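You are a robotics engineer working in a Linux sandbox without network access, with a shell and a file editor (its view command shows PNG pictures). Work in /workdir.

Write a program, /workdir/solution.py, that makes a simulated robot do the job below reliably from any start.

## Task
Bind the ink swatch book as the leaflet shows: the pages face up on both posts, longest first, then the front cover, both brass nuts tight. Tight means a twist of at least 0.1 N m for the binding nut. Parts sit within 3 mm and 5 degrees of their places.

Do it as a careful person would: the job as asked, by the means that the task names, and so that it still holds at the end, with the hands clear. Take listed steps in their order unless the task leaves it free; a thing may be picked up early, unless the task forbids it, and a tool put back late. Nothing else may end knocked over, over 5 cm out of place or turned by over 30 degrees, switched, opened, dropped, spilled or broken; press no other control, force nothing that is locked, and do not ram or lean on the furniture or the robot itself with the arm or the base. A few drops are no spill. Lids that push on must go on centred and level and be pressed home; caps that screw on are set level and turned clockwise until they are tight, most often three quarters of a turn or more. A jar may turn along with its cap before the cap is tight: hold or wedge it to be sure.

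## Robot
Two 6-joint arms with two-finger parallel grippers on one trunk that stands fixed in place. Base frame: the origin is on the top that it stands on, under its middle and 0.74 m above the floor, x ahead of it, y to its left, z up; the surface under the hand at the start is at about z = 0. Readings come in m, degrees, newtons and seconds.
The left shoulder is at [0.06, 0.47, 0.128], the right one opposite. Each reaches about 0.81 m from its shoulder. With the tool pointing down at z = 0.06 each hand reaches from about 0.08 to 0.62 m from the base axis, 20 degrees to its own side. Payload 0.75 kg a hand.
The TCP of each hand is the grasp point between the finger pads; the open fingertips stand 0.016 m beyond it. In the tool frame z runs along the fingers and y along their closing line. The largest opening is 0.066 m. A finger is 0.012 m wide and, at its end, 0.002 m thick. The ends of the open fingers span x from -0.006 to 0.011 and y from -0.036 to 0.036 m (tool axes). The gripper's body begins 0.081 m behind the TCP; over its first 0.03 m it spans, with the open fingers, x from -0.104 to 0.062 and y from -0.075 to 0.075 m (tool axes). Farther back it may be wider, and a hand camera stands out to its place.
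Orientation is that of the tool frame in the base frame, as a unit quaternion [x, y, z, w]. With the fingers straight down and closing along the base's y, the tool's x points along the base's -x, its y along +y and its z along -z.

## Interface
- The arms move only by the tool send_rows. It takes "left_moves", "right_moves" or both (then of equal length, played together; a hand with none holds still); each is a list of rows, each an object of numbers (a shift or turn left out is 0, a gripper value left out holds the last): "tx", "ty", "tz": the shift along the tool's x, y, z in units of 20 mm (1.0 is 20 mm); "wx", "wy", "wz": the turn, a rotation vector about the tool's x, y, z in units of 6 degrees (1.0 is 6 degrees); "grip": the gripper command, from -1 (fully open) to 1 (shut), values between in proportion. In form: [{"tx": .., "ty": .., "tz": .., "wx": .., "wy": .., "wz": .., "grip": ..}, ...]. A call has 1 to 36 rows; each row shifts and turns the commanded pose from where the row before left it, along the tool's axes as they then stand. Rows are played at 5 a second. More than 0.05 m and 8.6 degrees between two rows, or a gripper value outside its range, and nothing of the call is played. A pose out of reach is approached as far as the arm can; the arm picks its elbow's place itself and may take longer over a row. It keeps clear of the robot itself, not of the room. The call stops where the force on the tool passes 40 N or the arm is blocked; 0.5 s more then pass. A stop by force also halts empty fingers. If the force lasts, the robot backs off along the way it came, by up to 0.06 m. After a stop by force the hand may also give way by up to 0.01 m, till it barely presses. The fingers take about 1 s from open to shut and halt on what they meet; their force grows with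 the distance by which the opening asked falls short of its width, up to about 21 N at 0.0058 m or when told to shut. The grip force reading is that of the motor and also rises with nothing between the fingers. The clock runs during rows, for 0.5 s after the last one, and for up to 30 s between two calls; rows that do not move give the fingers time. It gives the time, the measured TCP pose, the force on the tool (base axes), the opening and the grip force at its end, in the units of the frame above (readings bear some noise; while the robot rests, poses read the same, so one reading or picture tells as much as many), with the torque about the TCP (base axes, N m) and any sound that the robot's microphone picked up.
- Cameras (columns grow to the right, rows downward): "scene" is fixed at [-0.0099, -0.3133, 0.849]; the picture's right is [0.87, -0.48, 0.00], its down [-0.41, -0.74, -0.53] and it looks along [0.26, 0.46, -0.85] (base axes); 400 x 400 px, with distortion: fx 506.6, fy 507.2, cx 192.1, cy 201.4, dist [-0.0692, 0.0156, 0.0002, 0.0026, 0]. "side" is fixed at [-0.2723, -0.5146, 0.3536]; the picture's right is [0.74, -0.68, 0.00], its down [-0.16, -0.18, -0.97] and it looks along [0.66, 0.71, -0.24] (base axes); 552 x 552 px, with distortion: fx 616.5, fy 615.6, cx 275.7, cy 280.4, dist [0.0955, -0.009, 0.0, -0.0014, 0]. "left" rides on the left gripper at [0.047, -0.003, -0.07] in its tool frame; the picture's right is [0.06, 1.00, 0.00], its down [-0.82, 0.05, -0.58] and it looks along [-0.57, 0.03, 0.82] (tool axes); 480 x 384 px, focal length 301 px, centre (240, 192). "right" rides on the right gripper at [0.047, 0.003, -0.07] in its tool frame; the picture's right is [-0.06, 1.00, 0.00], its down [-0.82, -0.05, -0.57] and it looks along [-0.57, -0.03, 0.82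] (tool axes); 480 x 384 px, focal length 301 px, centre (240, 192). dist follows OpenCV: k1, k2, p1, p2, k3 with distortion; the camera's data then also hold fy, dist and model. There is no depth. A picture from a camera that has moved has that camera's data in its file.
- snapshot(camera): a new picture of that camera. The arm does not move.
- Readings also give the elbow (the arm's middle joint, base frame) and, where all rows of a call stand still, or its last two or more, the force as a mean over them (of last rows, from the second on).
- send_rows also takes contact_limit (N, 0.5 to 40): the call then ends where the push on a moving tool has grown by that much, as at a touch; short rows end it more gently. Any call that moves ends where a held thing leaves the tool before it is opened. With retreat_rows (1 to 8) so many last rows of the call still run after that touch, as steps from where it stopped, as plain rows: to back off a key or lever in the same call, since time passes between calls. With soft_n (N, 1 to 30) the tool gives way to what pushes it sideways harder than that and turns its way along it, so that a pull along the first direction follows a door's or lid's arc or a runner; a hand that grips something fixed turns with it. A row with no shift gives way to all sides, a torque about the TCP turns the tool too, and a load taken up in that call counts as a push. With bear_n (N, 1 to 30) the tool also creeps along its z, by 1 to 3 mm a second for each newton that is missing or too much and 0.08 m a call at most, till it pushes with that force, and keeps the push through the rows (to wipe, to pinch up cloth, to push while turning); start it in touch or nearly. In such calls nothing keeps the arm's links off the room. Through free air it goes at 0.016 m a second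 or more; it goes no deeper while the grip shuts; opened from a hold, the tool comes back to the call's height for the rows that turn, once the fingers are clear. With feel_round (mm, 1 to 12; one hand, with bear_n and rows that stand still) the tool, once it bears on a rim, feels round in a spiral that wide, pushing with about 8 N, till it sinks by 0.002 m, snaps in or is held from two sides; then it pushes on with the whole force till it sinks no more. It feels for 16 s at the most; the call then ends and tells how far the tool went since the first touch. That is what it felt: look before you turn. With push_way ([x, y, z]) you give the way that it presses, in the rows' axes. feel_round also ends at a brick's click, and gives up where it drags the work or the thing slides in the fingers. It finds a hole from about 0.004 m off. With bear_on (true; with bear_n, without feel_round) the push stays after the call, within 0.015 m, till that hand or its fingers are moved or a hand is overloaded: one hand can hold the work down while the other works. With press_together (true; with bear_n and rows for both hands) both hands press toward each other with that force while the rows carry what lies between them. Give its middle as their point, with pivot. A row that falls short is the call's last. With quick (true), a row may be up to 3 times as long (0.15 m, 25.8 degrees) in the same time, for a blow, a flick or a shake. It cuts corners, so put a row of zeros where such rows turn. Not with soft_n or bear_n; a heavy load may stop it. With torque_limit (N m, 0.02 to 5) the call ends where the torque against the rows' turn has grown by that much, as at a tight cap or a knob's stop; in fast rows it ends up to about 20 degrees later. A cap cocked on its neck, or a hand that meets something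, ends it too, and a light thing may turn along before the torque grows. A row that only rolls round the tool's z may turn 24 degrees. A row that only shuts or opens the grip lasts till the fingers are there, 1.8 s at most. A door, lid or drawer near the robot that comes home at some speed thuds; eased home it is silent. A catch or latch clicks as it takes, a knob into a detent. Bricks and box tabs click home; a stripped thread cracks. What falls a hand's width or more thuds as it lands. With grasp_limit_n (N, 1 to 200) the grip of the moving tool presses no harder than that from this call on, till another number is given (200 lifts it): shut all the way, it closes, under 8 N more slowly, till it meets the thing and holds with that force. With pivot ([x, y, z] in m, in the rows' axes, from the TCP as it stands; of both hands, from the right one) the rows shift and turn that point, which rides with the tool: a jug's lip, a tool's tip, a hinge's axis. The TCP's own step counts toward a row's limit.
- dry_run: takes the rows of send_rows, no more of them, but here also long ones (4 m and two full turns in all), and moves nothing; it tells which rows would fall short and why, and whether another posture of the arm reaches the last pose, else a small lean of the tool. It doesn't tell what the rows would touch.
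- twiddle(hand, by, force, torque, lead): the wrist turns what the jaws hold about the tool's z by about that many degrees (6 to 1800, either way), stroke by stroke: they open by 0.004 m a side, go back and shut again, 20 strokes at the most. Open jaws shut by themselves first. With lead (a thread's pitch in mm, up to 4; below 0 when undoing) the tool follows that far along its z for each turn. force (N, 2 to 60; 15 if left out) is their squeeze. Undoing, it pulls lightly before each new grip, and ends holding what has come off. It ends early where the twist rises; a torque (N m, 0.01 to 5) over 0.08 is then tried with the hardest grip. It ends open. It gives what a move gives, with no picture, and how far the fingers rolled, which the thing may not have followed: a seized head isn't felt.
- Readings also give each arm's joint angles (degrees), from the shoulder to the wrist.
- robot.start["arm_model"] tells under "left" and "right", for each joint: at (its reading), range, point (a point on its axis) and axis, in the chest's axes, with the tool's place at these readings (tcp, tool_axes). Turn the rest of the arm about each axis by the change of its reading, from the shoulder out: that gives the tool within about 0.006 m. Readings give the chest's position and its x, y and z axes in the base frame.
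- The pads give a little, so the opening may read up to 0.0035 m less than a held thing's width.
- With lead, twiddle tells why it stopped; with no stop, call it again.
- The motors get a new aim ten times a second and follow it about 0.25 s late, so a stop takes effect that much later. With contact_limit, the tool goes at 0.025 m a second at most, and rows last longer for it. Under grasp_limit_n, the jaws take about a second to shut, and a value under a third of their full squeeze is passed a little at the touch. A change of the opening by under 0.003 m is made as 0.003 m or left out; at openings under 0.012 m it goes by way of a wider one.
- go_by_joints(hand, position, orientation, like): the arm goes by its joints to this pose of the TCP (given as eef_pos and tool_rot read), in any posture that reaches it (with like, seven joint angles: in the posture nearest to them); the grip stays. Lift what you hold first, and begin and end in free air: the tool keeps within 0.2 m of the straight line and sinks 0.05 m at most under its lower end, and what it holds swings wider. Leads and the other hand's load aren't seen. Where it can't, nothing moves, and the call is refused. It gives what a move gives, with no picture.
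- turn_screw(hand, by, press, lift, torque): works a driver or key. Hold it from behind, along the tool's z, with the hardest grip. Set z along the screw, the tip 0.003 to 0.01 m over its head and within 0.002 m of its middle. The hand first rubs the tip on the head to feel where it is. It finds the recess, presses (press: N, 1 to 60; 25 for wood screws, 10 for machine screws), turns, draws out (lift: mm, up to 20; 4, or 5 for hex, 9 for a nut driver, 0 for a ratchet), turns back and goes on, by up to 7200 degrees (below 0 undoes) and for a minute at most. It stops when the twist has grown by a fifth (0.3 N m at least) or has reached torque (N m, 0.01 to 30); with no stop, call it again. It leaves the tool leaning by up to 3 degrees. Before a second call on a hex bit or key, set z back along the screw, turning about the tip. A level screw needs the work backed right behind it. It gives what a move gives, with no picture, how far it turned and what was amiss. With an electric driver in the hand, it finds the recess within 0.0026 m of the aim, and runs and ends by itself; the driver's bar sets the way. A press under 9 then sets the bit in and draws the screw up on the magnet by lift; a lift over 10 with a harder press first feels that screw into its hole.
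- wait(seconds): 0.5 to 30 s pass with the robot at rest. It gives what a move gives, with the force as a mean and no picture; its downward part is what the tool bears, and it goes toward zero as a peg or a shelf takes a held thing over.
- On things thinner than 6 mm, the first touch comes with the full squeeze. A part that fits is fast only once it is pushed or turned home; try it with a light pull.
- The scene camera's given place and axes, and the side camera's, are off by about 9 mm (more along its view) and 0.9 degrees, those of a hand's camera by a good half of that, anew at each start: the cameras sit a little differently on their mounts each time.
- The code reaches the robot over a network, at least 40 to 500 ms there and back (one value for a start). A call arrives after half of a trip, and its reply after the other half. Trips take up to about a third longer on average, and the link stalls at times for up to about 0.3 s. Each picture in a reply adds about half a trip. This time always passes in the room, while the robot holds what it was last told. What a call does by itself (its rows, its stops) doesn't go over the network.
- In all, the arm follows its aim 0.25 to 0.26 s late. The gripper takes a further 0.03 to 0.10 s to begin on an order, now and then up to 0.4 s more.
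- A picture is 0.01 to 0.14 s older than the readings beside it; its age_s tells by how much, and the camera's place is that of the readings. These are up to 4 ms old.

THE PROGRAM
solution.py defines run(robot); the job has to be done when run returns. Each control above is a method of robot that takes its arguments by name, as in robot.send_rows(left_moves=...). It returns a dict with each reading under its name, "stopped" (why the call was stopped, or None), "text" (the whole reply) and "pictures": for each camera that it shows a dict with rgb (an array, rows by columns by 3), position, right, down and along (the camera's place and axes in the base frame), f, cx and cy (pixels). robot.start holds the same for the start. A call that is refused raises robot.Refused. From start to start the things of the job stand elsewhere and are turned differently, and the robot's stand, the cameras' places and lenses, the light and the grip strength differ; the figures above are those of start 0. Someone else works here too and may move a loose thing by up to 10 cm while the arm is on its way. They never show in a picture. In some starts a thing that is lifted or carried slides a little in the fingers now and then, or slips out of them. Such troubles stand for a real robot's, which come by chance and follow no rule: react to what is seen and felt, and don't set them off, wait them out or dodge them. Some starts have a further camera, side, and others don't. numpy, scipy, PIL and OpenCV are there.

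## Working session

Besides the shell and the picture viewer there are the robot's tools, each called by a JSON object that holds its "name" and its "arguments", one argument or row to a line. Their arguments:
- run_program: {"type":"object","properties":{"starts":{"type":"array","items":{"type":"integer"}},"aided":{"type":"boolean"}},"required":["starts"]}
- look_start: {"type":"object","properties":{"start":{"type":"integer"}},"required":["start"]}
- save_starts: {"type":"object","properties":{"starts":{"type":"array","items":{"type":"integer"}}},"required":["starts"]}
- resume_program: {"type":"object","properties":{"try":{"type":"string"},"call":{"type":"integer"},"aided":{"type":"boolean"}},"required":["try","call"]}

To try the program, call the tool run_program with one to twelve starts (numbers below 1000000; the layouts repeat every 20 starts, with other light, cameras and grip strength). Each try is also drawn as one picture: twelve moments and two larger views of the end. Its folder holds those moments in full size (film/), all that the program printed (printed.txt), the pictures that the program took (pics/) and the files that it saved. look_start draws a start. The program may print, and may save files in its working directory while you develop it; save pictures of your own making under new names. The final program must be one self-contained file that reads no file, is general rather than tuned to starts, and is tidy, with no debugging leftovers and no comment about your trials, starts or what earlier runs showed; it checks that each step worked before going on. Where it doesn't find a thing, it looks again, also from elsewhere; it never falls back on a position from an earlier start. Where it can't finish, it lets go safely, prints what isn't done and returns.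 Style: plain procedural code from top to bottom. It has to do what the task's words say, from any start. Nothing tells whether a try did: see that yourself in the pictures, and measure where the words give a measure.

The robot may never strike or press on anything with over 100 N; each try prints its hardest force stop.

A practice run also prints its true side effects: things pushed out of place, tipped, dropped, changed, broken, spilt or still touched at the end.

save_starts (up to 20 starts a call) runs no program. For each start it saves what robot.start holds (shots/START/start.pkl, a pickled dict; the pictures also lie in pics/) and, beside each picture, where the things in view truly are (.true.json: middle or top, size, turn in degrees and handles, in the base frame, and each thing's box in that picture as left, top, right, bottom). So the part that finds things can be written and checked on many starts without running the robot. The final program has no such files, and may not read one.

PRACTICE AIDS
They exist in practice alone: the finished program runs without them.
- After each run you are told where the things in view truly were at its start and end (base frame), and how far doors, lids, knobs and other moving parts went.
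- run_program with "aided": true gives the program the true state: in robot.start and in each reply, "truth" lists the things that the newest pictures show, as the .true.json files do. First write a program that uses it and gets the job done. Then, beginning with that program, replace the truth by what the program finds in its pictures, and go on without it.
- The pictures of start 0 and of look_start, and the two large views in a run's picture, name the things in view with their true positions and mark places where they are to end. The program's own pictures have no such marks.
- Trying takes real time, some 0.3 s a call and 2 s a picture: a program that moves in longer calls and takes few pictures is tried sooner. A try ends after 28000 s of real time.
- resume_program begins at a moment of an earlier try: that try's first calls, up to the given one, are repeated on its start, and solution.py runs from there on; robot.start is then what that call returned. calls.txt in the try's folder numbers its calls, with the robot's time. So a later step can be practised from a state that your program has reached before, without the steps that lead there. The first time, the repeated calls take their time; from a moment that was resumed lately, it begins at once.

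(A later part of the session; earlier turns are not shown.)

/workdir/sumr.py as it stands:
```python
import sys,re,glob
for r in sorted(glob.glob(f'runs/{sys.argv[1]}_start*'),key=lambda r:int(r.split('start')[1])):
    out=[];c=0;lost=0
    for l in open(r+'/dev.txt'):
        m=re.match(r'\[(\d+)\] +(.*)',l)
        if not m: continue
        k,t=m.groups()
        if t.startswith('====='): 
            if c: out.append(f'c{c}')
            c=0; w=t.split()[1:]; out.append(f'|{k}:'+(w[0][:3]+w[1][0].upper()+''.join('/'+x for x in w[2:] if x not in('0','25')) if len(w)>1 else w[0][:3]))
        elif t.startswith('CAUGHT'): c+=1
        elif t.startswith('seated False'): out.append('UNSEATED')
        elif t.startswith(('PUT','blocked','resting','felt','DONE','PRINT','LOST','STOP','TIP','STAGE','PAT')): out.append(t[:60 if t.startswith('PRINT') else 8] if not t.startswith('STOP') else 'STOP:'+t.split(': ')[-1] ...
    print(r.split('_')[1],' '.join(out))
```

{"name": "run_program", "arguments": {
  "starts": [100,101,102,103,104,105,106,107,108,109,110,111]
}}

```text
start 100: the program ran to its end; ended at 745 s after 591 calls; force stops 0; side effects: none; picture: runs/029_start100/film.png
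truly, at the start (base frame, m): purple swatch page middle [0.318, -0.085, 0.017], turned -88.0 degrees; blue swatch page middle [0.22, 0.345, 0.017], turned -93.0 degrees; green swatch page middle [0.416, -0.085, 0.017], turned -89.0 degrees; yellow swatch page middle [0.416, 0.345, 0.017], turned -87.0 degrees; pink swatch page middle [0.22, -0.085, 0.017], turned -92.0 degrees; red swatch page middle [0.318, 0.345, 0.017], turned -91.0 degrees; front cover middle [0.418, 0.13, 0.017], turned -90.0 degrees; binding nut middle [0.343, 0.175, 0.012], turned 90.0 degrees; binding nut middle [0.343, 0.085, 0.012], turned 90.0 degrees; grey project board middle [0.318, 0.13, 0.008], turned -90.0 degrees; back cover middle [0.258, 0.13, 0.023], turned -90.0 degrees; swatch book leaflet middle [0.584, 0.146, 0.133], turned -90.0 degrees
truly, at the end (base frame, m): purple swatch page middle [0.258, 0.134, 0.011], turned -90.0 degrees; blue swatch page middle [0.258, 0.138, 0.014], turned -89.0 degrees; green swatch page middle [0.258, 0.142, 0.017], turned -89.0 degrees; yellow swatch page middle [0.258, 0.147, 0.02], turned -89.0 degrees; pink swatch page middle [0.258, 0.151, 0.023], turned -89.0 degrees; red swatch page middle [0.258, 0.155, 0.026], turned -89.0 degrees; front cover middle [0.257, 0.159, 0.029], turned -90.0 degrees; binding nut middle [0.272, 0.2, 0.037], turned 71.0 degrees; binding nut middle [0.273, 0.12, 0.037], turned 69.0 degrees; grey project board middle [0.318, 0.13, 0.008], turned -90.0 degrees; back cover middle [0.258, 0.13, 0.023], turned -90.0 degrees; swatch book leaflet middle [0.584, 0.146, 0.133], turned -90.0 degrees
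The book is bound and both nuts are tight.

start 101: the program ran to its end; ended at 641 s after 518 calls; force stops 0; side effects: none; picture: runs/029_start101/film.png
truly, at the start (base frame, m): purple swatch page middle [0.318, -0.085, 0.017], turned -88.0 degrees; blue swatch page middle [0.22, 0.345, 0.017], turned -93.0 degrees; green swatch page middle [0.416, -0.085, 0.017], turned -89.0 degrees; yellow swatch page middle [0.416, 0.345, 0.017], turned -87.0 degrees; pink swatch page middle [0.22, -0.085, 0.017], turned -92.0 degrees; red swatch page middle [0.318, 0.345, 0.017], turned -91.0 degrees; front cover middle [0.418, 0.13, 0.017], turned -90.0 degrees; binding nut middle [0.343, 0.175, 0.012], turned 90.0 degrees; binding nut middle [0.342, 0.077, 0.012], turned -166.0 degrees; grey project board middle [0.318, 0.13, 0.008], turned -90.0 degrees; back cover middle [0.258, 0.13, 0.023], turned -90.0 degrees; swatch book leaflet middle [0.582, 0.151, 0.133], turned -90.0 degrees
truly, at the end (base frame, m): purple swatch page middle [0.257, 0.135, 0.011], turned -90.0 degrees; blue swatch page middle [0.256, 0.139, 0.014], turned -90.0 degrees; green swatch page middle [0.257, 0.144, 0.017], turned -89.0 degrees; yellow swatch page middle [0.257, 0.147, 0.02], turned -89.0 degrees; pink swatch page middle [0.257, 0.151, 0.023], turned -89.0 degrees; red swatch page middle [0.257, 0.156, 0.026], turned -90.0 degrees; front cover middle [0.257, 0.16, 0.029], turned -89.0 degrees; binding nut middle [0.272, 0.201, 0.037], turned 71.0 degrees; binding nut middle [0.272, 0.121, 0.037], turned 171.0 degrees; back cover middle [0.257, 0.131, 0.023], turned -90.0 degrees; grey project board middle [0.317, 0.132, 0.008], turned -90.0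 degrees; swatch book leaflet middle [0.582, 0.151, 0.133], turned -90.0 degrees
The book is bound and both nuts are tight.

start 102: the program ran to its end; ended at 704 s after 556 calls; force stops 0; side effects: none; picture: runs/029_start102/film.png
truly, at the start (base frame, m): purple swatch page middle [0.318, -0.135, 0.017], turned -88.0 degrees; blue swatch page middle [0.22, 0.295, 0.017], turned -93.0 degrees; green swatch page middle [0.416, -0.135, 0.017], turned -89.0 degrees; yellow swatch page middle [0.416, 0.295, 0.017], turned -87.0 degrees; pink swatch page middle [0.22, -0.135, 0.017], turned -92.0 degrees; red swatch page middle [0.318, 0.295, 0.017], turned -91.0 degrees; front cover middle [0.418, 0.08, 0.017], turned -90.0 degrees; binding nut middle [0.343, 0.125, 0.012], turned 90.0 degrees; binding nut middle [0.343, 0.035, 0.012], turned 90.0 degrees; grey project board middle [0.318, 0.08, 0.008], turned -90.0 degrees; back cover middle [0.258, 0.08, 0.023], turned -90.0 degrees; swatch book leaflet middle [0.586, 0.08, 0.133], turned -90.0 degrees
truly, at the end (base frame, m): purple swatch page middle [0.258, 0.083, 0.011], turned -90.0 degrees; blue swatch page middle [0.258, 0.087, 0.014], turned -90.0 degrees; green swatch page middle [0.259, 0.091, 0.017], turned -89.0 degrees; yellow swatch page middle [0.259, 0.095, 0.02], turned -89.0 degrees; pink swatch page middle [0.259, 0.099, 0.023], turned -89.0 degrees; red swatch page middle [0.259, 0.103, 0.026], turned -90.0 degrees; front cover middle [0.259, 0.108, 0.029], turned -90.0 degrees; binding nut middle [0.274, 0.148, 0.037], turned 78.0 degrees; binding nut middle [0.274, 0.068, 0.037], turned 74.0 degrees; grey project board middle [0.319, 0.079, 0.008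], turned -90.0 degrees; back cover middle [0.259, 0.079, 0.023], turned -90.0 degrees; swatch book leaflet middle [0.586, 0.08, 0.133], turned -90.0 degrees
The book is bound and both nuts are tight.

start 103: the program ran to its end; ended at 598 s after 497 calls; force stops 0; side effects: none; picture: runs/029_start103/film.png
truly, at the start (base frame, m): purple swatch page middle [0.368, -0.035, 0.017], turned -88.0 degrees; blue swatch page middle [0.27, 0.395, 0.017], turned -93.0 degrees; green swatch page middle [0.466, -0.035, 0.017], turned -89.0 degrees; yellow swatch page middle [0.466, 0.395, 0.017], turned -87.0 degrees; pink swatch page middle [0.27, -0.035, 0.017], turned -92.0 degrees; red swatch page middle [0.368, 0.395, 0.017], turned -91.0 degrees; front cover middle [0.468, 0.18, 0.017], turned -90.0 degrees; binding nut middle [0.393, 0.225, 0.012], turned 90.0 degrees; binding nut middle [0.392, 0.145, 0.012], turned 75.0 degrees; back cover middle [0.308, 0.18, 0.023], turned -90.0 degrees; grey project board middle [0.368, 0.18, 0.008], turned -90.0 degrees; swatch book leaflet middle [0.636, 0.18, 0.133], turned -90.0 degrees
truly, at the end (base frame, m): purple swatch page middle [0.309, 0.184, 0.011], turned -90.0 degrees; blue swatch page middle [0.308, 0.187, 0.014], turned -90.0 degrees; green swatch page middle [0.309, 0.191, 0.017], turned -90.0 degrees; yellow swatch page middle [0.309, 0.195, 0.02], turned -90.0 degrees; pink swatch page middle [0.309, 0.199, 0.023], turned -90.0 degrees; red swatch page middle [0.309, 0.203, 0.026], turned -89.0 degrees; front cover middle [0.309, 0.209, 0.029], turned -90.0 degrees; binding nut middle [0.323, 0.249, 0.037], turned 74.0 degrees; binding nut middle [0.324, 0.169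, 0.037], turned 50.0 degrees; back cover middle [0.309, 0.18, 0.023], turned -90.0 degrees; grey project board middle [0.369, 0.179, 0.008], turned -90.0 degrees; swatch book leaflet middle [0.636, 0.18, 0.133], turned -90.0 degrees
The book is bound and both nuts are tight.

start 104: the program ran to its end; ended at 648 s after 510 calls; force stops 0; side effects: none; picture: runs/029_start104/film.png
truly, at the start (base frame, m): purple swatch page middle [0.368, -0.135, 0.017], turned -88.0 degrees; blue swatch page middle [0.27, 0.295, 0.017], turned -93.0 degrees; green swatch page middle [0.466, -0.135, 0.017], turned -89.0 degrees; yellow swatch page middle [0.466, 0.295, 0.017], turned -87.0 degrees; pink swatch page middle [0.27, -0.135, 0.017], turned -92.0 degrees; red swatch page middle [0.368, 0.295, 0.017], turned -91.0 degrees; front cover middle [0.468, 0.08, 0.017], turned -90.0 degrees; binding nut middle [0.38, 0.131, 0.012], turned 63.0 degrees; binding nut middle [0.393, 0.035, 0.012], turned 90.0 degrees; back cover middle [0.308, 0.08, 0.023], turned -90.0 degrees; grey project board middle [0.368, 0.08, 0.008], turned -90.0 degrees; swatch book leaflet middle [0.633, 0.079, 0.133], turned -90.0 degrees
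truly, at the end (base frame, m): purple swatch page middle [0.308, 0.083, 0.011], turned -90.0 degrees; blue swatch page middle [0.309, 0.086, 0.014], turned -90.0 degrees; green swatch page middle [0.309, 0.091, 0.017], turned -90.0 degrees; yellow swatch page middle [0.308, 0.095, 0.02], turned -90.0 degrees; pink swatch page middle [0.308, 0.099, 0.023], turned -90.0 degrees; red swatch page middle [0.309, 0.103, 0.026], turned -90.0 degrees; front cover middle [0.309, 0.108, 0.029], turned -90.0 degrees; binding nut middle [0.323, 0.148, 0.037], turned 46.0 degrees; binding nut middle [0.323, 0.068, 0.037], turned 73.0 degrees; back cover middle [0.308, 0.079, 0.023], turned -90.0 degrees; grey project board middle [0.369, 0.079, 0.008], turned -90.0 degrees
The book is bound and both nuts are tight.

start 105: the program ran to its end; ended at 752 s after 544 calls; force stops 0; side effects: none; picture: runs/029_start105/film.png
truly, at the start (base frame, m): purple swatch page middle [0.318, -0.185, 0.017], turned -88.0 degrees; blue swatch page middle [0.22, 0.245, 0.017], turned -93.0 degrees; green swatch page middle [0.416, -0.185, 0.017], turned -89.0 degrees; yellow swatch page middle [0.416, 0.245, 0.017], turned -87.0 degrees; pink swatch page middle [0.22, -0.185, 0.017], turned -92.0 degrees; red swatch page middle [0.318, 0.245, 0.017], turned -91.0 degrees; front cover middle [0.418, 0.03, 0.017], turned -90.0 degrees; binding nut middle [0.343, 0.075, 0.012], turned 90.0 degrees; binding nut middle [0.356, 0.01, 0.012], turned 154.0 degrees; grey project board middle [0.318, 0.03, 0.008], turned -90.0 degrees; back cover middle [0.258, 0.03, 0.023], turned -90.0 degrees; swatch book leaflet middle [0.586, 0.03, 0.133], turned -90.0 degrees
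truly, at the end (base frame, m): purple swatch page middle [0.258, 0.034, 0.011], turned -90.0 degrees; blue swatch page middle [0.257, 0.038, 0.014], turned -90.0 degrees; green swatch page middle [0.258, 0.041, 0.017], turned -90.0 degrees; yellow swatch page middle [0.258, 0.046, 0.02], turned -90.0 degrees; pink swatch page middle [0.257, 0.05, 0.023], turned -90.0 degrees; red swatch page middle [0.258, 0.053, 0.026], turned -90.0 degrees; front cover middle [0.258, 0.059, 0.029], turned -90.0 degrees; binding nut middle [0.272, 0.099, 0.037], turned 74.0 degrees; binding nut middle [0.273, 0.019, 0.037], turned 141.0 degrees; back cover middle [0.258, 0.03, 0.023], turned -90.0 degrees; grey project board middle [0.318, 0.03, 0.008], turned -90.0 degrees
The book is bound and both nuts are tight.

start 106: the program ran to its end; ended at 773 s after 617 calls; force stops 0; side effects: none; picture: runs/029_start106/film.png
truly, at the start (base frame, m): purple swatch page middle [0.318, -0.085, 0.017], turned -88.0 degrees; blue swatch page middle [0.22, 0.345, 0.017], turned -93.0 degrees; green swatch page middle [0.416, -0.085, 0.017], turned -89.0 degrees; yellow swatch page middle [0.416, 0.345, 0.017], turned -87.0 degrees; pink swatch page middle [0.22, -0.085, 0.017], turned -92.0 degrees; red swatch page middle [0.318, 0.345, 0.017], turned -91.0 degrees; front cover middle [0.418, 0.13, 0.017], turned -90.0 degrees; binding nut middle [0.343, 0.175, 0.012], turned 90.0 degrees; binding nut middle [0.363, 0.088, 0.012], turned -50.0 degrees; grey project board middle [0.318, 0.13, 0.008], turned -90.0 degrees; back cover middle [0.258, 0.13, 0.023], turned -90.0 degrees; swatch book leaflet middle [0.586, 0.13, 0.133], turned -90.0 degrees
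truly, at the end (base frame, m): purple swatch page middle [0.258, 0.134, 0.011], turned -90.0 degrees; blue swatch page middle [0.258, 0.139, 0.014], turned -89.0 degrees; green swatch page middle [0.258, 0.143, 0.017], turned -90.0 degrees; yellow swatch page middle [0.258, 0.147, 0.02], turned -90.0 degrees; pink swatch page middle [0.258, 0.15, 0.023], turned -90.0 degrees; red swatch page middle [0.257, 0.154, 0.026], turned -90.0 degrees; front cover middle [0.257, 0.159, 0.029], turned -90.0 degrees; binding nut middle [0.272, 0.2, 0.037], turned 69.0 degrees; binding nut middle [0.273, 0.12, 0.037], turned -72.0 degrees; grey project board middle [0.318, 0.13, 0.008], turned -90.0 degrees; back cover middle [0.258, 0.131, 0.023], turned -90.0 degrees; swatch book leaflet middle [0.586, 0.13, 0.133], turned -90.0 degrees
The book is bound and both nuts are tight.

start 107: the program ran to its end; ended at 688 s after 571 calls; force stops 0; side effects: none; picture: runs/029_start107/film.png
truly, at the start (base frame, m): purple swatch page middle [0.368, -0.135, 0.017], turned -88.0 degrees; blue swatch page middle [0.27, 0.295, 0.017], turned -93.0 degrees; green swatch page middle [0.466, -0.135, 0.017], turned -89.0 degrees; yellow swatch page middle [0.466, 0.295, 0.017], turned -87.0 degrees; pink swatch page middle [0.27, -0.135, 0.017], turned -92.0 degrees; red swatch page middle [0.368, 0.295, 0.017], turned -91.0 degrees; front cover middle [0.468, 0.08, 0.017], turned -90.0 degrees; binding nut middle [0.393, 0.125, 0.012], turned 90.0 degrees; binding nut middle [0.385, 0.057, 0.012], turned -142.0 degrees; back cover middle [0.308, 0.08, 0.023], turned -90.0 degrees; grey project board middle [0.368, 0.08, 0.008], turned -90.0 degrees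; swatch book leaflet middle [0.636, 0.08, 0.133], turned -90.0 degrees
truly, at the end (base frame, m): purple swatch page middle [0.308, 0.083, 0.011], turned -90.0 degrees; blue swatch page middle [0.309, 0.087, 0.014], turned -90.0 degrees; green swatch page middle [0.308, 0.091, 0.017], turned -90.0 degrees; yellow swatch page middle [0.308, 0.096, 0.02], turned -90.0 degrees; pink swatch page middle [0.309, 0.099, 0.023], turned -90.0 degrees; red swatch page middle [0.309, 0.104, 0.026], turned -90.0 degrees; front cover middle [0.309, 0.108, 0.029], turned -90.0 degrees; binding nut middle [0.323, 0.149, 0.037], turned 67.0 degrees; binding nut middle [0.324, 0.069, 0.037], turned -159.0 degrees; back cover middle [0.309, 0.079, 0.023], turned -90.0 degrees; grey project board middle [0.368, 0.079, 0.008], turned -90.0 degrees
The book is bound and both nuts are tight.

start 108: the program ran to its end; ended at 833 s after 593 calls; force stops 0; side effects: none; picture: runs/029_start108/film.png
truly, at the start (base frame, m): purple swatch page middle [0.318, -0.085, 0.017], turned -88.0 degrees; blue swatch page middle [0.22, 0.345, 0.017], turned -93.0 degrees; green swatch page middle [0.416, -0.085, 0.017], turned -89.0 degrees; yellow swatch page middle [0.416, 0.345, 0.017], turned -87.0 degrees; pink swatch page middle [0.22, -0.085, 0.017], turned -92.0 degrees; red swatch page middle [0.318, 0.345, 0.017], turned -91.0 degrees; front cover middle [0.418, 0.13, 0.017], turned -90.0 degrees; binding nut middle [0.343, 0.175, 0.012], turned 90.0 degrees; binding nut middle [0.355, 0.11, 0.012], turned 29.0 degrees; grey project board middle [0.318, 0.13, 0.008], turned -90.0 degrees; back cover middle [0.258, 0.13, 0.023], turned -90.0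 degrees; swatch book leaflet middle [0.586, 0.13, 0.133], turned -90.0 degrees
truly, at the end (base frame, m): purple swatch page middle [0.258, 0.133, 0.011], turned -90.0 degrees; blue swatch page middle [0.258, 0.138, 0.014], turned -90.0 degrees; green swatch page middle [0.258, 0.142, 0.017], turned -90.0 degrees; yellow swatch page middle [0.258, 0.145, 0.02], turned -90.0 degrees; pink swatch page middle [0.258, 0.149, 0.023], turned -90.0 degrees; red swatch page middle [0.258, 0.153, 0.026], turned -90.0 degrees; front cover middle [0.258, 0.159, 0.029], turned -90.0 degrees; binding nut middle [0.273, 0.199, 0.037], turned 73.0 degrees; binding nut middle [0.273, 0.119, 0.037], turned 12.0 degrees; back cover middle [0.258, 0.13, 0.023], turned -90.0 degrees; grey project board middle [0.318, 0.129, 0.008], turned -90.0 degrees; swatch book leaflet middle [0.586, 0.13, 0.133], turned -90.0 degrees
The book is bound and both nuts are tight.

start 109: the program ran to its end; ended at 791 s after 592 calls; force stops 0; side effects: none; picture: runs/029_start109/film.png
truly, at the start (base frame, m): purple swatch page middle [0.318, -0.085, 0.017], turned -88.0 degrees; blue swatch page middle [0.22, 0.345, 0.017], turned -93.0 degrees; green swatch page middle [0.416, -0.085, 0.017], turned -89.0 degrees; yellow swatch page middle [0.416, 0.345, 0.017], turned -87.0 degrees; pink swatch page middle [0.22, -0.085, 0.017], turned -92.0 degrees; red swatch page middle [0.318, 0.345, 0.017], turned -91.0 degrees; front cover middle [0.418, 0.13, 0.017], turned -90.0 degrees; binding nut middle [0.343, 0.175, 0.012], turned 90.0 degrees; binding nut middle [0.354, 0.073, 0.012], turned -104.0 degrees; grey project board middle [0.318, 0.13, 0.008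], turned -90.0 degrees; back cover middle [0.258, 0.13, 0.023], turned -90.0 degrees; swatch book leaflet middle [0.584, 0.12, 0.133], turned -90.0 degrees
truly, at the end (base frame, m): purple swatch page middle [0.258, 0.133, 0.011], turned -90.0 degrees; blue swatch page middle [0.258, 0.137, 0.014], turned -90.0 degrees; green swatch page middle [0.258, 0.141, 0.017], turned -89.0 degrees; yellow swatch page middle [0.258, 0.145, 0.02], turned -89.0 degrees; pink swatch page middle [0.258, 0.149, 0.023], turned -89.0 degrees; red swatch page middle [0.259, 0.153, 0.026], turned -90.0 degrees; front cover middle [0.259, 0.158, 0.029], turned -90.0 degrees; binding nut middle [0.273, 0.198, 0.037], turned 65.0 degrees; binding nut middle [0.273, 0.118, 0.037], turned -125.0 degrees; back cover middle [0.258, 0.129, 0.023], turned -90.0 degrees; grey project board middle [0.318, 0.129, 0.008], turned -90.0 degrees; swatch book leaflet middle [0.584, 0.12, 0.133], turned -90.0 degrees
The book is bound and both nuts are tight.

start 110: the program ran to its end; ended at 626 s after 496 calls; force stops 0; side effects: none; picture: runs/029_start110/film.png
truly, at the start (base frame, m): purple swatch page middle [0.368, -0.035, 0.017], turned -88.0 degrees; blue swatch page middle [0.27, 0.395, 0.017], turned -93.0 degrees; green swatch page middle [0.466, -0.035, 0.017], turned -89.0 degrees; yellow swatch page middle [0.466, 0.395, 0.017], turned -87.0 degrees; pink swatch page middle [0.27, -0.035, 0.017], turned -92.0 degrees; red swatch page middle [0.368, 0.395, 0.017], turned -91.0 degrees; front cover middle [0.468, 0.18, 0.017], turned -90.0 degrees; binding nut middle [0.393, 0.225, 0.012], turned 90.0 degrees; binding nut middle [0.393, 0.135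, 0.012], turned 90.0 degrees; grey project board middle [0.368, 0.18, 0.008], turned -90.0 degrees; back cover middle [0.308, 0.18, 0.023], turned -90.0 degrees; swatch book leaflet middle [0.636, 0.18, 0.133], turned -90.0 degrees
truly, at the end (base frame, m): purple swatch page middle [0.308, 0.183, 0.011], turned -90.0 degrees; blue swatch page middle [0.309, 0.187, 0.014], turned -89.0 degrees; green swatch page middle [0.309, 0.191, 0.017], turned -90.0 degrees; yellow swatch page middle [0.308, 0.195, 0.02], turned -89.0 degrees; pink swatch page middle [0.308, 0.199, 0.023], turned -89.0 degrees; red swatch page middle [0.307, 0.204, 0.026], turned -90.0 degrees; front cover middle [0.309, 0.208, 0.029], turned -90.0 degrees; binding nut middle [0.323, 0.248, 0.037], turned 75.0 degrees; binding nut middle [0.323, 0.168, 0.037], turned 53.0 degrees; back cover middle [0.308, 0.179, 0.023], turned -90.0 degrees; grey project board middle [0.368, 0.179, 0.008], turned -90.0 degrees; swatch book leaflet middle [0.636, 0.18, 0.133], turned -90.0 degrees
The book is bound and both nuts are tight.

start 111: the program ran to its end; ended at 777 s after 546 calls; force stops 0; side effects: none; picture: runs/029_start111/film.png
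truly, at the start (base frame, m): purple swatch page middle [0.318, -0.085, 0.017], turned -88.0 degrees; blue swatch page middle [0.22, 0.345, 0.017], turned -93.0 degrees; green swatch page middle [0.416, -0.085, 0.017], turned -89.0 degrees; yellow swatch page middle [0.416, 0.345, 0.017], turned -87.0 degrees; pink swatch page middle [0.22, -0.085, 0.017], turned -92.0 degrees; red swatch page middle [0.318, 0.345, 0.017], turned -91.0 degrees; front cover middle [0.418, 0.13, 0.017], turned -90.0 degrees; binding nut middle [0.362, 0.191, 0.012], turned -108.0 degrees; binding nut middle [0.343, 0.085, 0.012], turned 90.0 degrees; grey project board middle [0.318, 0.13, 0.008], turned -90.0 degrees; back cover middle [0.258, 0.13, 0.023], turned -90.0 degrees; swatch book leaflet middle [0.586, 0.13, 0.133], turned -90.0 degrees
truly, at the end (base frame, m): purple swatch page middle [0.257, 0.136, 0.011], turned -90.0 degrees; blue swatch page middle [0.257, 0.14, 0.014], turned -90.0 degrees; green swatch page middle [0.258, 0.144, 0.017], turned -90.0 degrees; yellow swatch page middle [0.258, 0.148, 0.02], turned -90.0 degrees; pink swatch page middle [0.258, 0.151, 0.023], turned -90.0 degrees; red swatch page middle [0.258, 0.156, 0.026], turned -90.0 degrees; front cover middle [0.257, 0.16, 0.029], turned -90.0 degrees; binding nut middle [0.272, 0.201, 0.037], turned -127.0 degrees; binding nut middle [0.272, 0.121, 0.037], turned 69.0 degrees; grey project board middle [0.317, 0.132, 0.008], turned -90.0 degrees; back cover middle [0.257, 0.132, 0.023], turned -90.0 degrees; swatch book leaflet middle [0.586, 0.13, 0.133], turned -90.0 degrees
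The book is bound and both nuts are tight.
```

```bash
cd /workdir; python3 sumr.py 029; cp solution.py good_029.py
```

```text
start100 |21:purL |65:bluL/10 c5 |130:greL c1 |189:yelL/24 c1 |231:pinL/24 c1 |269:redL |299:covL c2 |383:nutL |472:nutL |562:rec |576:rec PRINT The book is bound and both nuts are tight.
start101 |21:purL c1 |77:bluL/9 c1 |120:greR/26 |180:yelL/23 |214:pinL/24 |244:redL/24 |277:covL/22 c1 |314:nutL |398:nutL |404:nutL |491:rec |504:rec PRINT The book is bound and both nuts are tight.
start102 |21:purR/26 |81:bluL/11 |117:greR/26 |168:yelL/24 UNSEATED c1 |208:yelL/24 |210:pinL/24 c2 |259:redL/24 |299:covL/27 |331:nutL |425:nutL |527:rec |541:rec PRINT The book is bound and both nuts are tight.
start103 |21:purL/24 |68:bluL/26 |108:greL/24 |149:yelL/24 c2 |196:pinL/24 |229:redL |261:covL/24 |294:nutL |384:nutL |470:rec |483:rec PRINT The book is bound and both nuts are tight.
start104 |21:purR |86:bluL |122:greR |161:yelL/24 |195:pinL |226:redL c1 |262:covL/27 |293:nutL |385:nutL |481:rec |495:rec PRINT The book is bound and both nuts are tight.
start105 |22:purR/26 |86:bluL |127:greR/27 |167:yelL/26 |202:pinR/27 |236:redL c2 |283:covL/27 c1 |327:nutL |420:nutL |516:rec |530:rec PRINT The book is bound and both nuts are tight.
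start106 |21:purL/24 |70:bluL/10 |77:bluL/10 |84:bluL/11 c1 |143:bluL/-20 |146:greR/26 |215:yelL/24 c1 |266:pinL/24 |303:redL/24 |345:covL/22 c1 |400:nutL c1 |495:nutL |588:rec |603:rec PRINT The book is bound and both nuts are tight.
start107 |21:purR/26 |82:bluL/26 c1 |128:greR/26 |166:yelL/24 c2 |210:pinR/26 c1 |253:redL/24 |292:covL/26 PUT BACK |325:covL/21 |363:nutL |456:nutL |543:rec |557:rec PRINT The book is bound and both nuts are tight.
start108 |21:purL c1 |75:bluL/10 c1 |118:greR/26 |172:yelL/24 |209:pinL/24 c1 |247:redL/24 c1 |285:covL c1 |329:nutL c1 |427:nutL c6 |560:rec |578:rec PRINT The book is bound and both nuts are tight.
start109 |21:purL/24 c1 |90:bluL/10 c1 |134:greR/26 |203:yelL/24 c1 |266:pinL/23 c1 |304:redL/24 |334:covL/23 |375:nutL |469:nutL |564:rec |577:rec PRINT The book is bound and both nuts are tight.
start110 |21:purL c1 |69:bluL c1 |115:greL/24 |151:yelL/24 c1 |190:pinL/24 |223:redL |253:covL/24 |289:nutL |377:nutL |468:rec |482:rec PRINT The book is bound and both nuts are tight.
start111 |21:purL/24 c2 |76:bluL/9 c2 |123:greR/27 |175:yelL/23 c1 |219:pinL/23 |256:redL/24 |285:covL/19 c4 |342:nutL |429:nutL |519:rec |532:rec PRINT The book is bound and both nuts are tight.
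```

View /workdir/runs/029_start106/film.png

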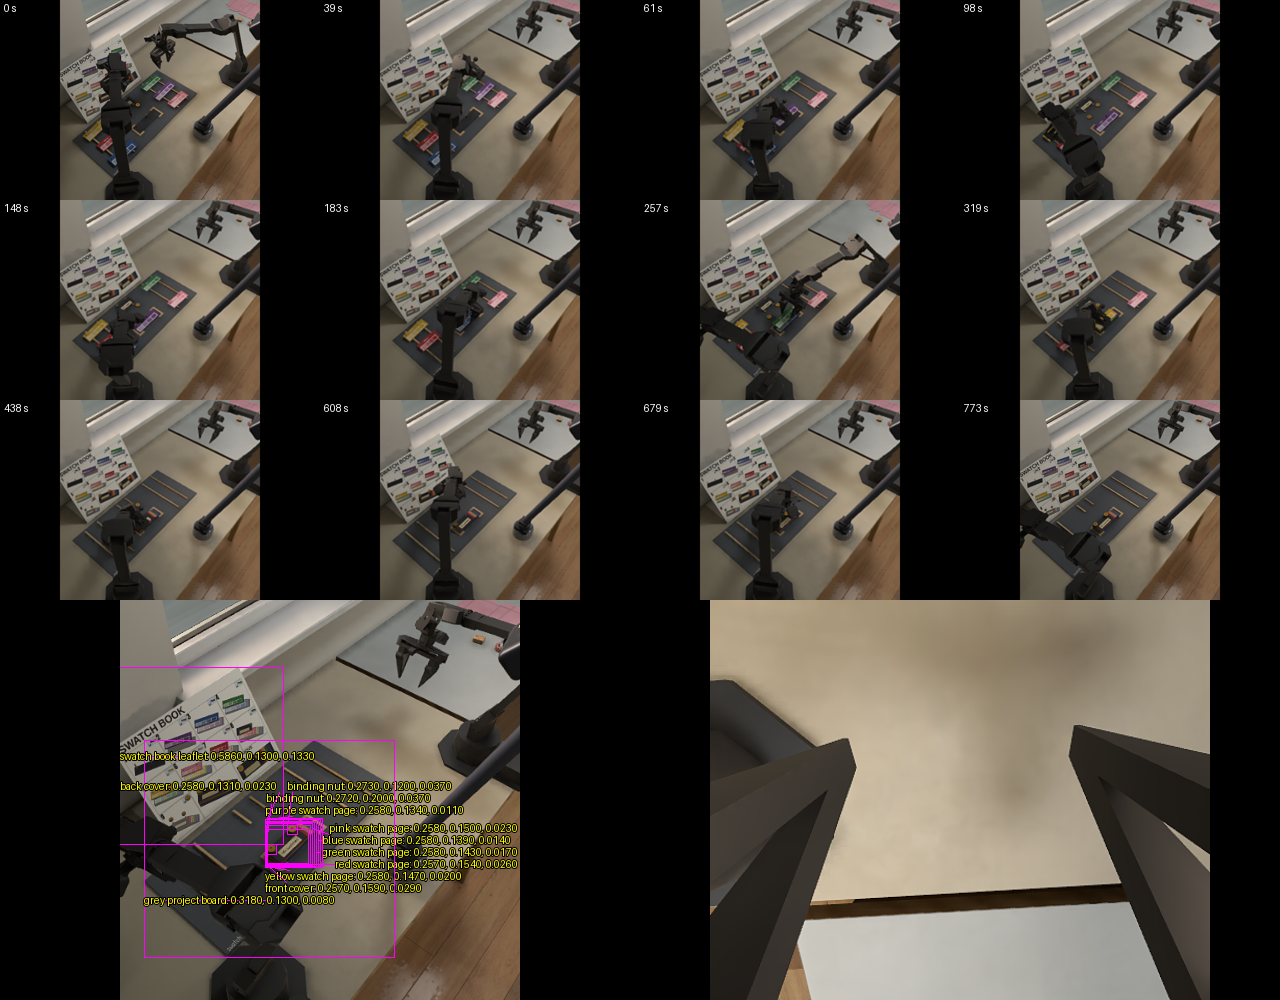

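```bash
cd /workdir && f(){ awk -F'[][]' -v a=$2 -v b=$3 '$2>=a && $2<=b' runs/029_start$1/dev.txt | cut -c1-140; echo; }; f 106 70 92; f 106 138 146; f 107 298 330
```

```text
[70]    score 0.63
[70]     see blue 66 0.88 17 24 [-1.96 -1.62  2.87 -1.14  0.2   1.13]
[70] FOUND blue [-209.04  -33.65   11.87] -2.8758813798122516 1.154094484366554
[70]    score 0.65
[70]     see yellow 64 0.93 17 21 [-1.25 -1.    6.3   0.84  1.45 -0.46]
[70] FOUND yellow [-201.41  153.27   15.3 ] 3.548675672671834 1.6723853504111634
[70]    score 0.77
[70]     see red 83 0.97 28 30 [ 0.42  0.74  5.45 -1.61  1.42 -0.85]
[70] FOUND red [-193.26   61.09   14.45] -0.8666111754796663 2.14288949112171
[70] ===== blue left 0 10
[74]    score 0.65
[74]     see blue 68 0.94 12 15 [-0.57 -0.36  0.77 -0.99  0.11 -0.09]
[74]    score 0.53
[74]     see blue 61 0.63 4 25 [ 4.29  0.5   0.68 -1.48  0.08 -0.07]
[74]     see blue 46 0.48 2 24 [ 4.41  0.73 -2.3  19.32 -0.3  -0.03]
[74]     see blue 59 0.62 2 24 [ 2.95  0.52  0.7  -1.53  0.1  -0.08]
[74]    score 0.52
[74]     see blue 58 0.7 0 18 [ 0.    0.93  0.63 -1.55  0.02 -0.08]
[74]     see blue 42 0.51 0 18 [ 0.    1.19 -2.74 18.53 -0.04 -0.08]
[74]     see blue 58 0.7 0 18 [ 0.01  0.93  0.63 -1.55  0.02 -0.08]
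[74]    score 0.48
[74]     see blue 59 0.79 1 15 [-0.2   1.35  0.63 -1.55  0.01 -0.08]
[74]     see blue 45 0.6 2 15 [-0.9   1.6  -2.82 18.48 -0.05 -0.07]
[74]     see blue 68 0.94 12 15 [-6.66  1.34  0.77 -0.99  0.11 -0.09]
[77]    score 0.66
[77]     see blue 69 0.87 16 24 [ 0.09 -1.35  3.51 -1.18  0.42  1.05]
[77] FOUND blue [-208.98  -33.52   12.51] -2.956498526485718 1.2530670950044416
[77] ===== blue left 0 10
[81]    score 0.65
[81]     see blue 66 0.94 12 15 [-0.51 -0.53  0.54 -0.92  0.16  0.07]
[81]    score 0.53
[81]     see blue 60 0.65 3 21 [ 1.03  0.27  0.42 -1.3   0.11  0.09]
[81]     see blue 45 0.48 2 24 [ 1.27  0.46 -1.72 20.33 -0.52  0.18]
[81]     see blue 59 0.62 3 24 [ 2.41  0.26  0.31 -1.35 -0.01  0.1 ]
[81]    score 0.51
[81]     see blue 57 0.75 2 15 [-4.82  0.65  0.41 -1.46  0.1   0.1 ]
[81]     see blue 43 0.52 0 18 [-0.    0.93 -2.54 18.68  0.12  0.06]
[81]     see blue 56 0.67 0 18 [ 0.01  0.67  0.49 -1.35  0.15  0.09]
[81]    score 0.47
[81]     see blue 57 0.78 1 15 [-2.2   1.07  0.32 -1.4   0.03  0.08]
[81]     see blue 45 0.62 3 15 [-2.92  1.32 -2.91 18.44  0.01  0.09]
[81]     see blue 57 0.78 1 15 [-2.2   1.07  0.32 -1.4   0.03  0.08]
[84]    score 0.67
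[84]     see blue 70 0.89 17 24 [-1.7  -1.08  4.27 -1.    0.7   0.85]
[84] FOUND blue [-208.75  -33.13   13.27] -3.153820253357776 1.2179316911684404
[84] ===== blue left 0 11
[88]    score 0.64
[88]     see blue 67 0.94 12 15 [-0.94 -1.02  0.05 -0.99  0.04  0.22]
[90]     see blue 64 0.94 12 15 [ 0.36 -0.17 -0.17  0.07  0.09 -0.  ]

[141]    score 0.37
[141]     see blue 32 0.31 7 30 [ 2.42  0.95 -1.07  1.87 -8.91 -0.85]
[141]     see blue 32 0.31 7 30 [ 0.89  1.93 -1.41 24.28  1.87 -1.27]
[141]     see blue 32 0.31 7 30 [  1.64   2.34   1.49 -25.34   5.03   0.19]
[141]    score 0.36
[141]     see blue 30 0.29 9 30 [ 1.38 -1.79  3.88 -1.99  5.76 -0.21]
[141]     see blue 31 0.3 7 30 [-2.35 -1.35 -4.97 19.47 -3.68 -0.58]
[141]     see blue 31 0.3 10 30 [ -5.28  -2.37   1.19 -10.95   1.48  -0.55]
[141]    score 0.33
[141]     see blue 40 0.39 10 30 [ 4.34  1.17  1.29  0.91 -5.56 -0.93]
[141]     see blue 34 0.33 5 30 [ 2.58  2.35 -4.52 23.61  0.4  -1.04]
[141]     see blue 34 0.33 6 30 [  1.74   2.98 -10.52 -22.6    0.17  -0.95]
[141]    score 0.33
[141]     see blue 77 0.75 19 30 [-0.41  0.75  7.05 -6.22  1.17 -0.84]
[141]     see blue 65 0.64 19 30 [-0.52  1.56  0.48 21.17  1.02 -1.13]
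[141]     see blue 76 0.75 19 30 [-0.41  0.75  7.15 -6.38  1.19 -0.84]
[143]    score 0.71
[143]     see blue 80 0.95 24 26 [-0.32  1.51  2.07 -0.56  0.42  0.04]
[143] FOUND blue [ 0.46  0.51 11.07] 0.03365550092162468 0.699999760698518
[143] ===== blue left -20 25
[146]    score 0.67
[146]     see blue 74 0.96 18 21 [-0.51  0.45 -0.39 -0.65 -0.41  0.  ]
[146] ===== green right 0 26

[299]     see cover 50 0.76 17 22 [-0.16 -0.21 -0.09 -0.   -0.03 -0.  ]
[300]   grasp miss [-0.44  0.67 -0.68]
[301]   gap 0.0513
[303]     see cover 45 0.83 15 19 [0.53 0.65 1.22 0.99 0.75 0.17]
[303]     grid 31 0.91 [-0.29 -0.28  0.38 -0.12 -0.09 -0.04]
[306]     see cover 47 0.85 15 19 [-0.31 -0.12 -0.73 -0.76 -0.93  0.09]
[306]     grid 21 0.84 [ 0.54  0.24 -0.23 -0.16  0.22  0.02]
[306]   holes [-1.63 -1.22 51.66 -1.64 -0.72 53.09] rel 27.4 [-0.1, -0.6, 2.0]
[308]     see cover 47 0.87 17 19 [ 0.08  0.03  0.39  0.17  0.34 -0.02]
[308]     grid 23 0.85 [-0.52 -0.23  0.23  0.27  0.08 -0.09]
[308]   holes [-0.21 -0.8  48.56 -0.21 -0.58 49.39] rel 27.6 [-2.5, 3.8, 0.4]
[310]     see cover 48 0.89 15 19 [-0.05  0.03 -0.32  0.02 -0.36 -0.03]
[310]     grid 24 0.92 [ 0.16  0.05 -0.32 -0.06 -0.02  0.06]
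[310]   holes [ 0.2   0.07 44.45  0.2  -0.39 44.53] rel 27.6 [-3.5, 3.3, -0.1]
[312]     see cover 43 0.8 16 19 [-0.05 -0.05  0.05 -0.03 -0.12  0.06]
[312]     grid 23 0.92 [-0.2  -0.1   0.09 -0.05 -0.01  0.04]
[312]   holes [-0.04  0.4  39.8  -0.04  0.52 39.98] rel 27.7 [1.3, 0.6, 0.8]
[314]     see cover 44 0.81 15 19 [-0.02  0.05 -0.14  0.26 -0.15 -0.05]
[314]     grid 24 0.92 [ 0.17  0.34 -0.09  0.12 -0.2   0.01]
[314]   holes [ 0.44 -0.73 34.87  0.44 -0.45 34.98] rel 27.8 [-0.3, 2.2, 1.6]
[316]     see cover 35 0.65 13 19 [-0.08 -0.    1.22 -0.08  0.85  0.06]
[316]     grid 23 0.92 [ 0.13 -0.16  0.09 -0.05  0.   -0.02]
[316]   holes [ 0.74 -0.34 32.34  0.74 -0.44 31.29] rel 28.3 [-0.1, -0.8, 1.6]
[318]     see cover 37 0.69 9 19 [ 0.21  0.02 -0.78 -0.04 -0.34 -0.11]
[318]    score 0.43
[318]     see cover 24 0.41 5 22 [ 3.68 -1.38  5.98  5.05  5.29  1.92]
[318]     see cover 18 0.31 7 22 [ 1.26  0.69 -2.83 11.36 -1.75  0.36]
[318]     see cover 29 0.48 9 22 [ 3.58 -2.05 -0.77 -1.4   2.83  2.67]
[318]    score 0.38
[318]     see cover 37 0.69 9 19 [-1.84 -0.58 -0.59  0.15 -0.13  2.89]
[318]     see cover 14 0.27 6 17 [-1.94  1.8   2.47 18.91 -0.82 -0.  ]
[318]     see cover 18 0.38 5 17 [ -0.34  -0.54  -7.36 -14.39 -12.06   1.58]
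[318]    score 0.29
[318]     see cover 31 0.46 3 28 [ 1.21 -2.25 -1.56 -0.2  -0.74  2.8 ]
[318]     see cover 12 0.18 4 27 [-2.25  0.43  0.56 17.5  -1.07  0.39]
[318]     see cover 26 0.39 1 28 [-1.8  -2.38 -1.58 -0.52 -0.77  2.8 ]
[318]    score 0.27
[318]     see cover 27 0.61 3 14 [ 1.39 -0.38 -1.12 -0.58 -0.46  2.84]
[318]     see cover 12 0.27 2 14 [-1.81  1.22  1.4  17.14 -0.34 -0.03]
[318]     see cover 25 0.6 4 14 [ 3.67 -0.32 -0.51 -1.    0.07  2.94]
[318]   PUT BACK
[325]    score 0.44
[325]     see cover 50 0.79 18 22 [-1.23  3.18 10.05 -0.47  3.56 -2.51]
[325]     see cover 50 0.79 18 22 [-1.23  3.18 10.02 -0.46  3.55 -2.52]
[325]     see cover 50 0.79 18 22 [-1.23  3.21  9.91 -0.49  3.49 -2.53]
[325] FOUND cover [ 27.7  159.12  19.05] 1.468406917964273 3.591819571102728
[325] ===== cover left 0 21
[327]    score 0.69
[327]     see cover 56 0.76 23 28 [-0.19  1.83 -4.18 -2.34 -0.08 -0.37]
[327]     see cover 34 0.46 8 28 [-1.42  1.86 -6.22 20.69 -0.59 -0.21]
[327]     see cover 56 0.76 23 28 [-0.19  1.83 -4.18 -2.34 -0.08 -0.37]
[329]     see cover 50 0.75 18 22 [ 0.16  0.01  0.19 -0.46 -0.19  0.03]
```

```bash
cd /workdir && f(){ awk -F'[][]' -v a=$2 -v b=$3 '$2>=a && $2<=b' runs/029_start$1/dev.txt | cut -c1-140; echo; }; f 108 438 500 | grep -v "grid\|see nut"; f 102 196 210; f 101 398 406
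```

```text
[438]   gap 0.0226
[443]   nut 0 [ 0.79 -2.19 15.22] [-0.33  0.01  5.91] [3.0, -5.5, -0.8]
[445]   nut 0 [-2.77 -1.21  8.49] [-0.42 -0.03  6.07] [-2.0, 1.0, 0.7]
[447]   nut 0 [-1.72 -0.6   3.86] [-0.32 -0.02  5.82] [-1.6, 2.5, 0.3]
[449]   nut 0 [0.13 0.84 6.66] [-0.36 -0.02  5.99] [0.1, -0.1, -4.0]
[451]   nut 0 [1.92 2.23 5.2 ] [-0.22 -0.01  5.73] [0.2, -0.5, 1.8]
[453]   nut 0 [0.17 1.06 0.83] [-0.31  0.01  5.89] [1.3, 0.1, 1.8]
[455]   nut 0 [ 0.05  0.03 -1.8 ] [-0.28  0.03  5.8 ] [1.0, 0.2, 6.0]
[455]    CAUGHT [-0.02 -0.01  0.  ]
[457]   nut 0 [-1.2  -1.    1.55] [-0.55  0.06  6.  ] [-0.4, 0.6, -3.3]
[459]   nut 0 [ 0.36 -0.16  5.12] [-0.49  0.04  5.94] [-0.5, 1.3, -4.1]
[461]   nut 0 [2.09 0.12 1.6 ] [-0.48  0.03  5.98] [0.5, -0.6, 1.6]
[463]   nut 0 [-0.66 -1.    4.25] [-0.53  0.05  6.01] [-0.2, -1.3, -2.9]
[465]   nut 0 [-1.02 -0.    0.57] [-0.56  0.03  6.06] [0.1, -1.5, 1.8]
[467]   nut 0 [-0.59  0.12 -1.72] [-0.51  0.05  5.88] [-1.1, 2.5, 5.8]
[467]    CAUGHT [ 0.22 -0.05  0.  ]
[469]   nut 0 [0.25 0.16 2.06] [-0.5   0.06  5.83] [-1.6, -0.2, -3.7]
[471]   nut 0 [ 0.94  0.37 -0.89] [-0.45  0.05  5.8 ] [0.3, -0.7, 0.8]
[473]   nut 0 [ 0.85  0.39 -1.07] [-0.47  0.05  5.83] [-1.2, 2.4, 5.8]
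[473]    CAUGHT [-0.19 -0.19  0.  ]
[475]   nut 0 [-0.51 -0.26  1.53] [-0.51  0.05  5.89] [-0.2, -0.8, -3.4]
[477]   nut 0 [-0.22  0.52 -1.1 ] [-0.51  0.04  5.85] [0.1, -0.6, 1.8]
[479]   nut 0 [-0.38  0.08 -1.66] [-0.55  0.04  5.79] [0.6, -0.2, 9.1]
[479]    CAUGHT [ 0.02 -0.17  0.  ]
[481]   nut 0 [-1.43 -1.13  0.87] [-0.57  0.04  5.82] [0.3, -0.4, -2.8]
[483]   nut 0 [-0.04 -1.13  5.52] [-0.54  0.02  5.84] [0.4, 0.8, -4.0]
[485]   nut 0 [ 0.5  -0.09  1.77] [-0.57  0.02  5.85] [0.4, -0.4, 1.5]
[487]   nut 0 [ 1.52  0.32 -0.88] [-0.43  0.08  5.36] [0.7, -2.1, 8.4]
[487]    CAUGHT [-0.59 -0.24  0.  ]
[489]   nut 0 [0.98 0.18 1.45] [-0.47  0.02  5.47] [0.7, -2.8, -2.4]
[491]   nut 0 [-0.91 -0.96  4.78] [-0.45  0.04  5.39] [-0.9, -0.4, -4.4]
[493]   nut 0 [-0.82 -0.08  0.82] [-0.5   0.05  5.45] [-1.4, 0.4, 0.6]
[495]   nut 0 [ 0.52  0.77 -0.97] [-0.48  0.02  5.46] [-0.3, -0.6, 7.5]
[495]    CAUGHT [-0.62 -0.48  0.  ]
[497]   nut 0 [-0.44 -0.07  2.39] [-0.5   0.02  5.48] [-0.7, 0.0, -3.6]
[499]   nut 0 [ 0.16 -0.25 -0.84] [-0.47  0.02  5.44] [0.5, -1.2, 1.0]

[197]     see yellow 53 0.85 14 21 [-0.38 -0.07 -0.43 -0.22 -0.26  0.06]
[197]     grid 10 1.0 [0.05 0.2  0.31 0.05 0.09 0.01]
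[197]   holes [ 0.61 -0.33 40.55  0.6  -0.93 40.65] rel 21.3 [0.6, -0.8, 3.0]
[199]     see yellow 53 0.85 15 21 [-0.01 -0.   -0.03  0.01 -0.04  0.  ]
[199]     grid 16 0.94 [-0.37 -0.1  -0.31  0.01  0.15  0.04]
[199]   holes [-1.18 -0.49 35.14 -1.18 -0.41 35.32] rel 21.3 [1.0, -0.8, 2.5]
[201]     see yellow 60 0.97 20 21 [ 0.22  0.01  0.25  0.23  0.1  -0.01]
[201]     grid 17 1.0 [-0.    0.07  0.08 -0.04  0.01  0.08]
[201]   holes [-0.45 -0.08 30.97 -0.46  0.47 30.93] rel 21.5 [0.2, -0.5, 1.0]
[203]     see yellow 57 0.92 17 21 [ 0.09 -0.02  0.09 -0.21  0.14  0.01]
[203]     grid 16 0.94 [ 0.19  0.05 -0.03  0.04 -0.2  -0.13]
[203]   holes [ 0.57  0.28 27.29  0.57  0.79 26.9 ] rel 21.4 [0.7, -0.7, 3.3]
[205]     see yellow 58 0.94 18 21 [-0.07  0.03 -0.08  0.24 -0.13 -0.02]
[205]     grid 13 0.93 [ 0.01  0.16 -0.01  0.05  0.03  0.07]
[205]   holes [ 0.19 -0.4  22.75  0.19 -0.48 22.73] rel 21.6 [-0.8, -0.6, 3.4]
[207]     see yellow 55 0.76 14 21 [ 0.38  1.52  2.83  1.    0.89 -0.53]
[207]     see yellow 48 0.65 9 21 [ 0.36  1.2  -2.09 13.19 -0.27 -0.12]
[207]     see yellow 48 0.65 9 21 [ 0.36  1.2  -2.09 13.19 -0.27 -0.12]
[208]   seated False [ 0.52  1.4  17.89  0.51  0.67 16.65] 0.015 1.3388040082129034
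[208] ===== yellow left 0 24
[210]    score 0.74
[210]     see yellow 79 0.93 20 24 [ 0.55 -1.16 -0.65 -0.36 -0.33  0.32]
[210] ===== pink left 0 24

[398]     see nut 0.93 [ 0.29  0.46 -0.1   0.    0.03 -0.01]
[398]     see nut 0.88 [ 1.05  8.22 25.96 -0.08  0.03 -0.  ]
[398]     see nut 0.43 [ 0.42 -2.65 -8.1  -0.02 -0.02  0.  ]
[398]     see nut 0.36 [-10.16   1.23   2.22  -0.03   0.07  -0.  ]
[398]    lies [133.03  84.53   0.  ] [0.88 0.79 0.61] [0. 0. 1.]
[398] FOUND nut [133.74  84.46  10.2 ] -0.014128658679468244 0.03126281571819832
[398] ===== nut left 0 0
[404]     see nut 0.83 [-1.5   0.19  1.67 -0.    0.02  0.01]
[404]     see nut 0.83 [ 0.56  7.77 24.71 -0.05  0.07 -0.  ]
[404]     see nut 0.4 [-0.56 -3.29 -3.83 -0.01  0.03  0.  ]
[404]     see nut 0.4 [ 5.53 -1.45 -4.27 -0.02  0.02  0.01]
[404]    lies [129.98 163.82   0.  ] [0.83 0.67 0.5 ] [ 0. -0.  1.]
[404]    lies [113.11  -1.95   0.  ] [0. 0. 0.] [ 0. -0.  1.]
[404] FOUND nut [130.01 163.87  11.77] 0.008965617983715644 0.019448826393638756
[404] ===== nut left 0 0
```

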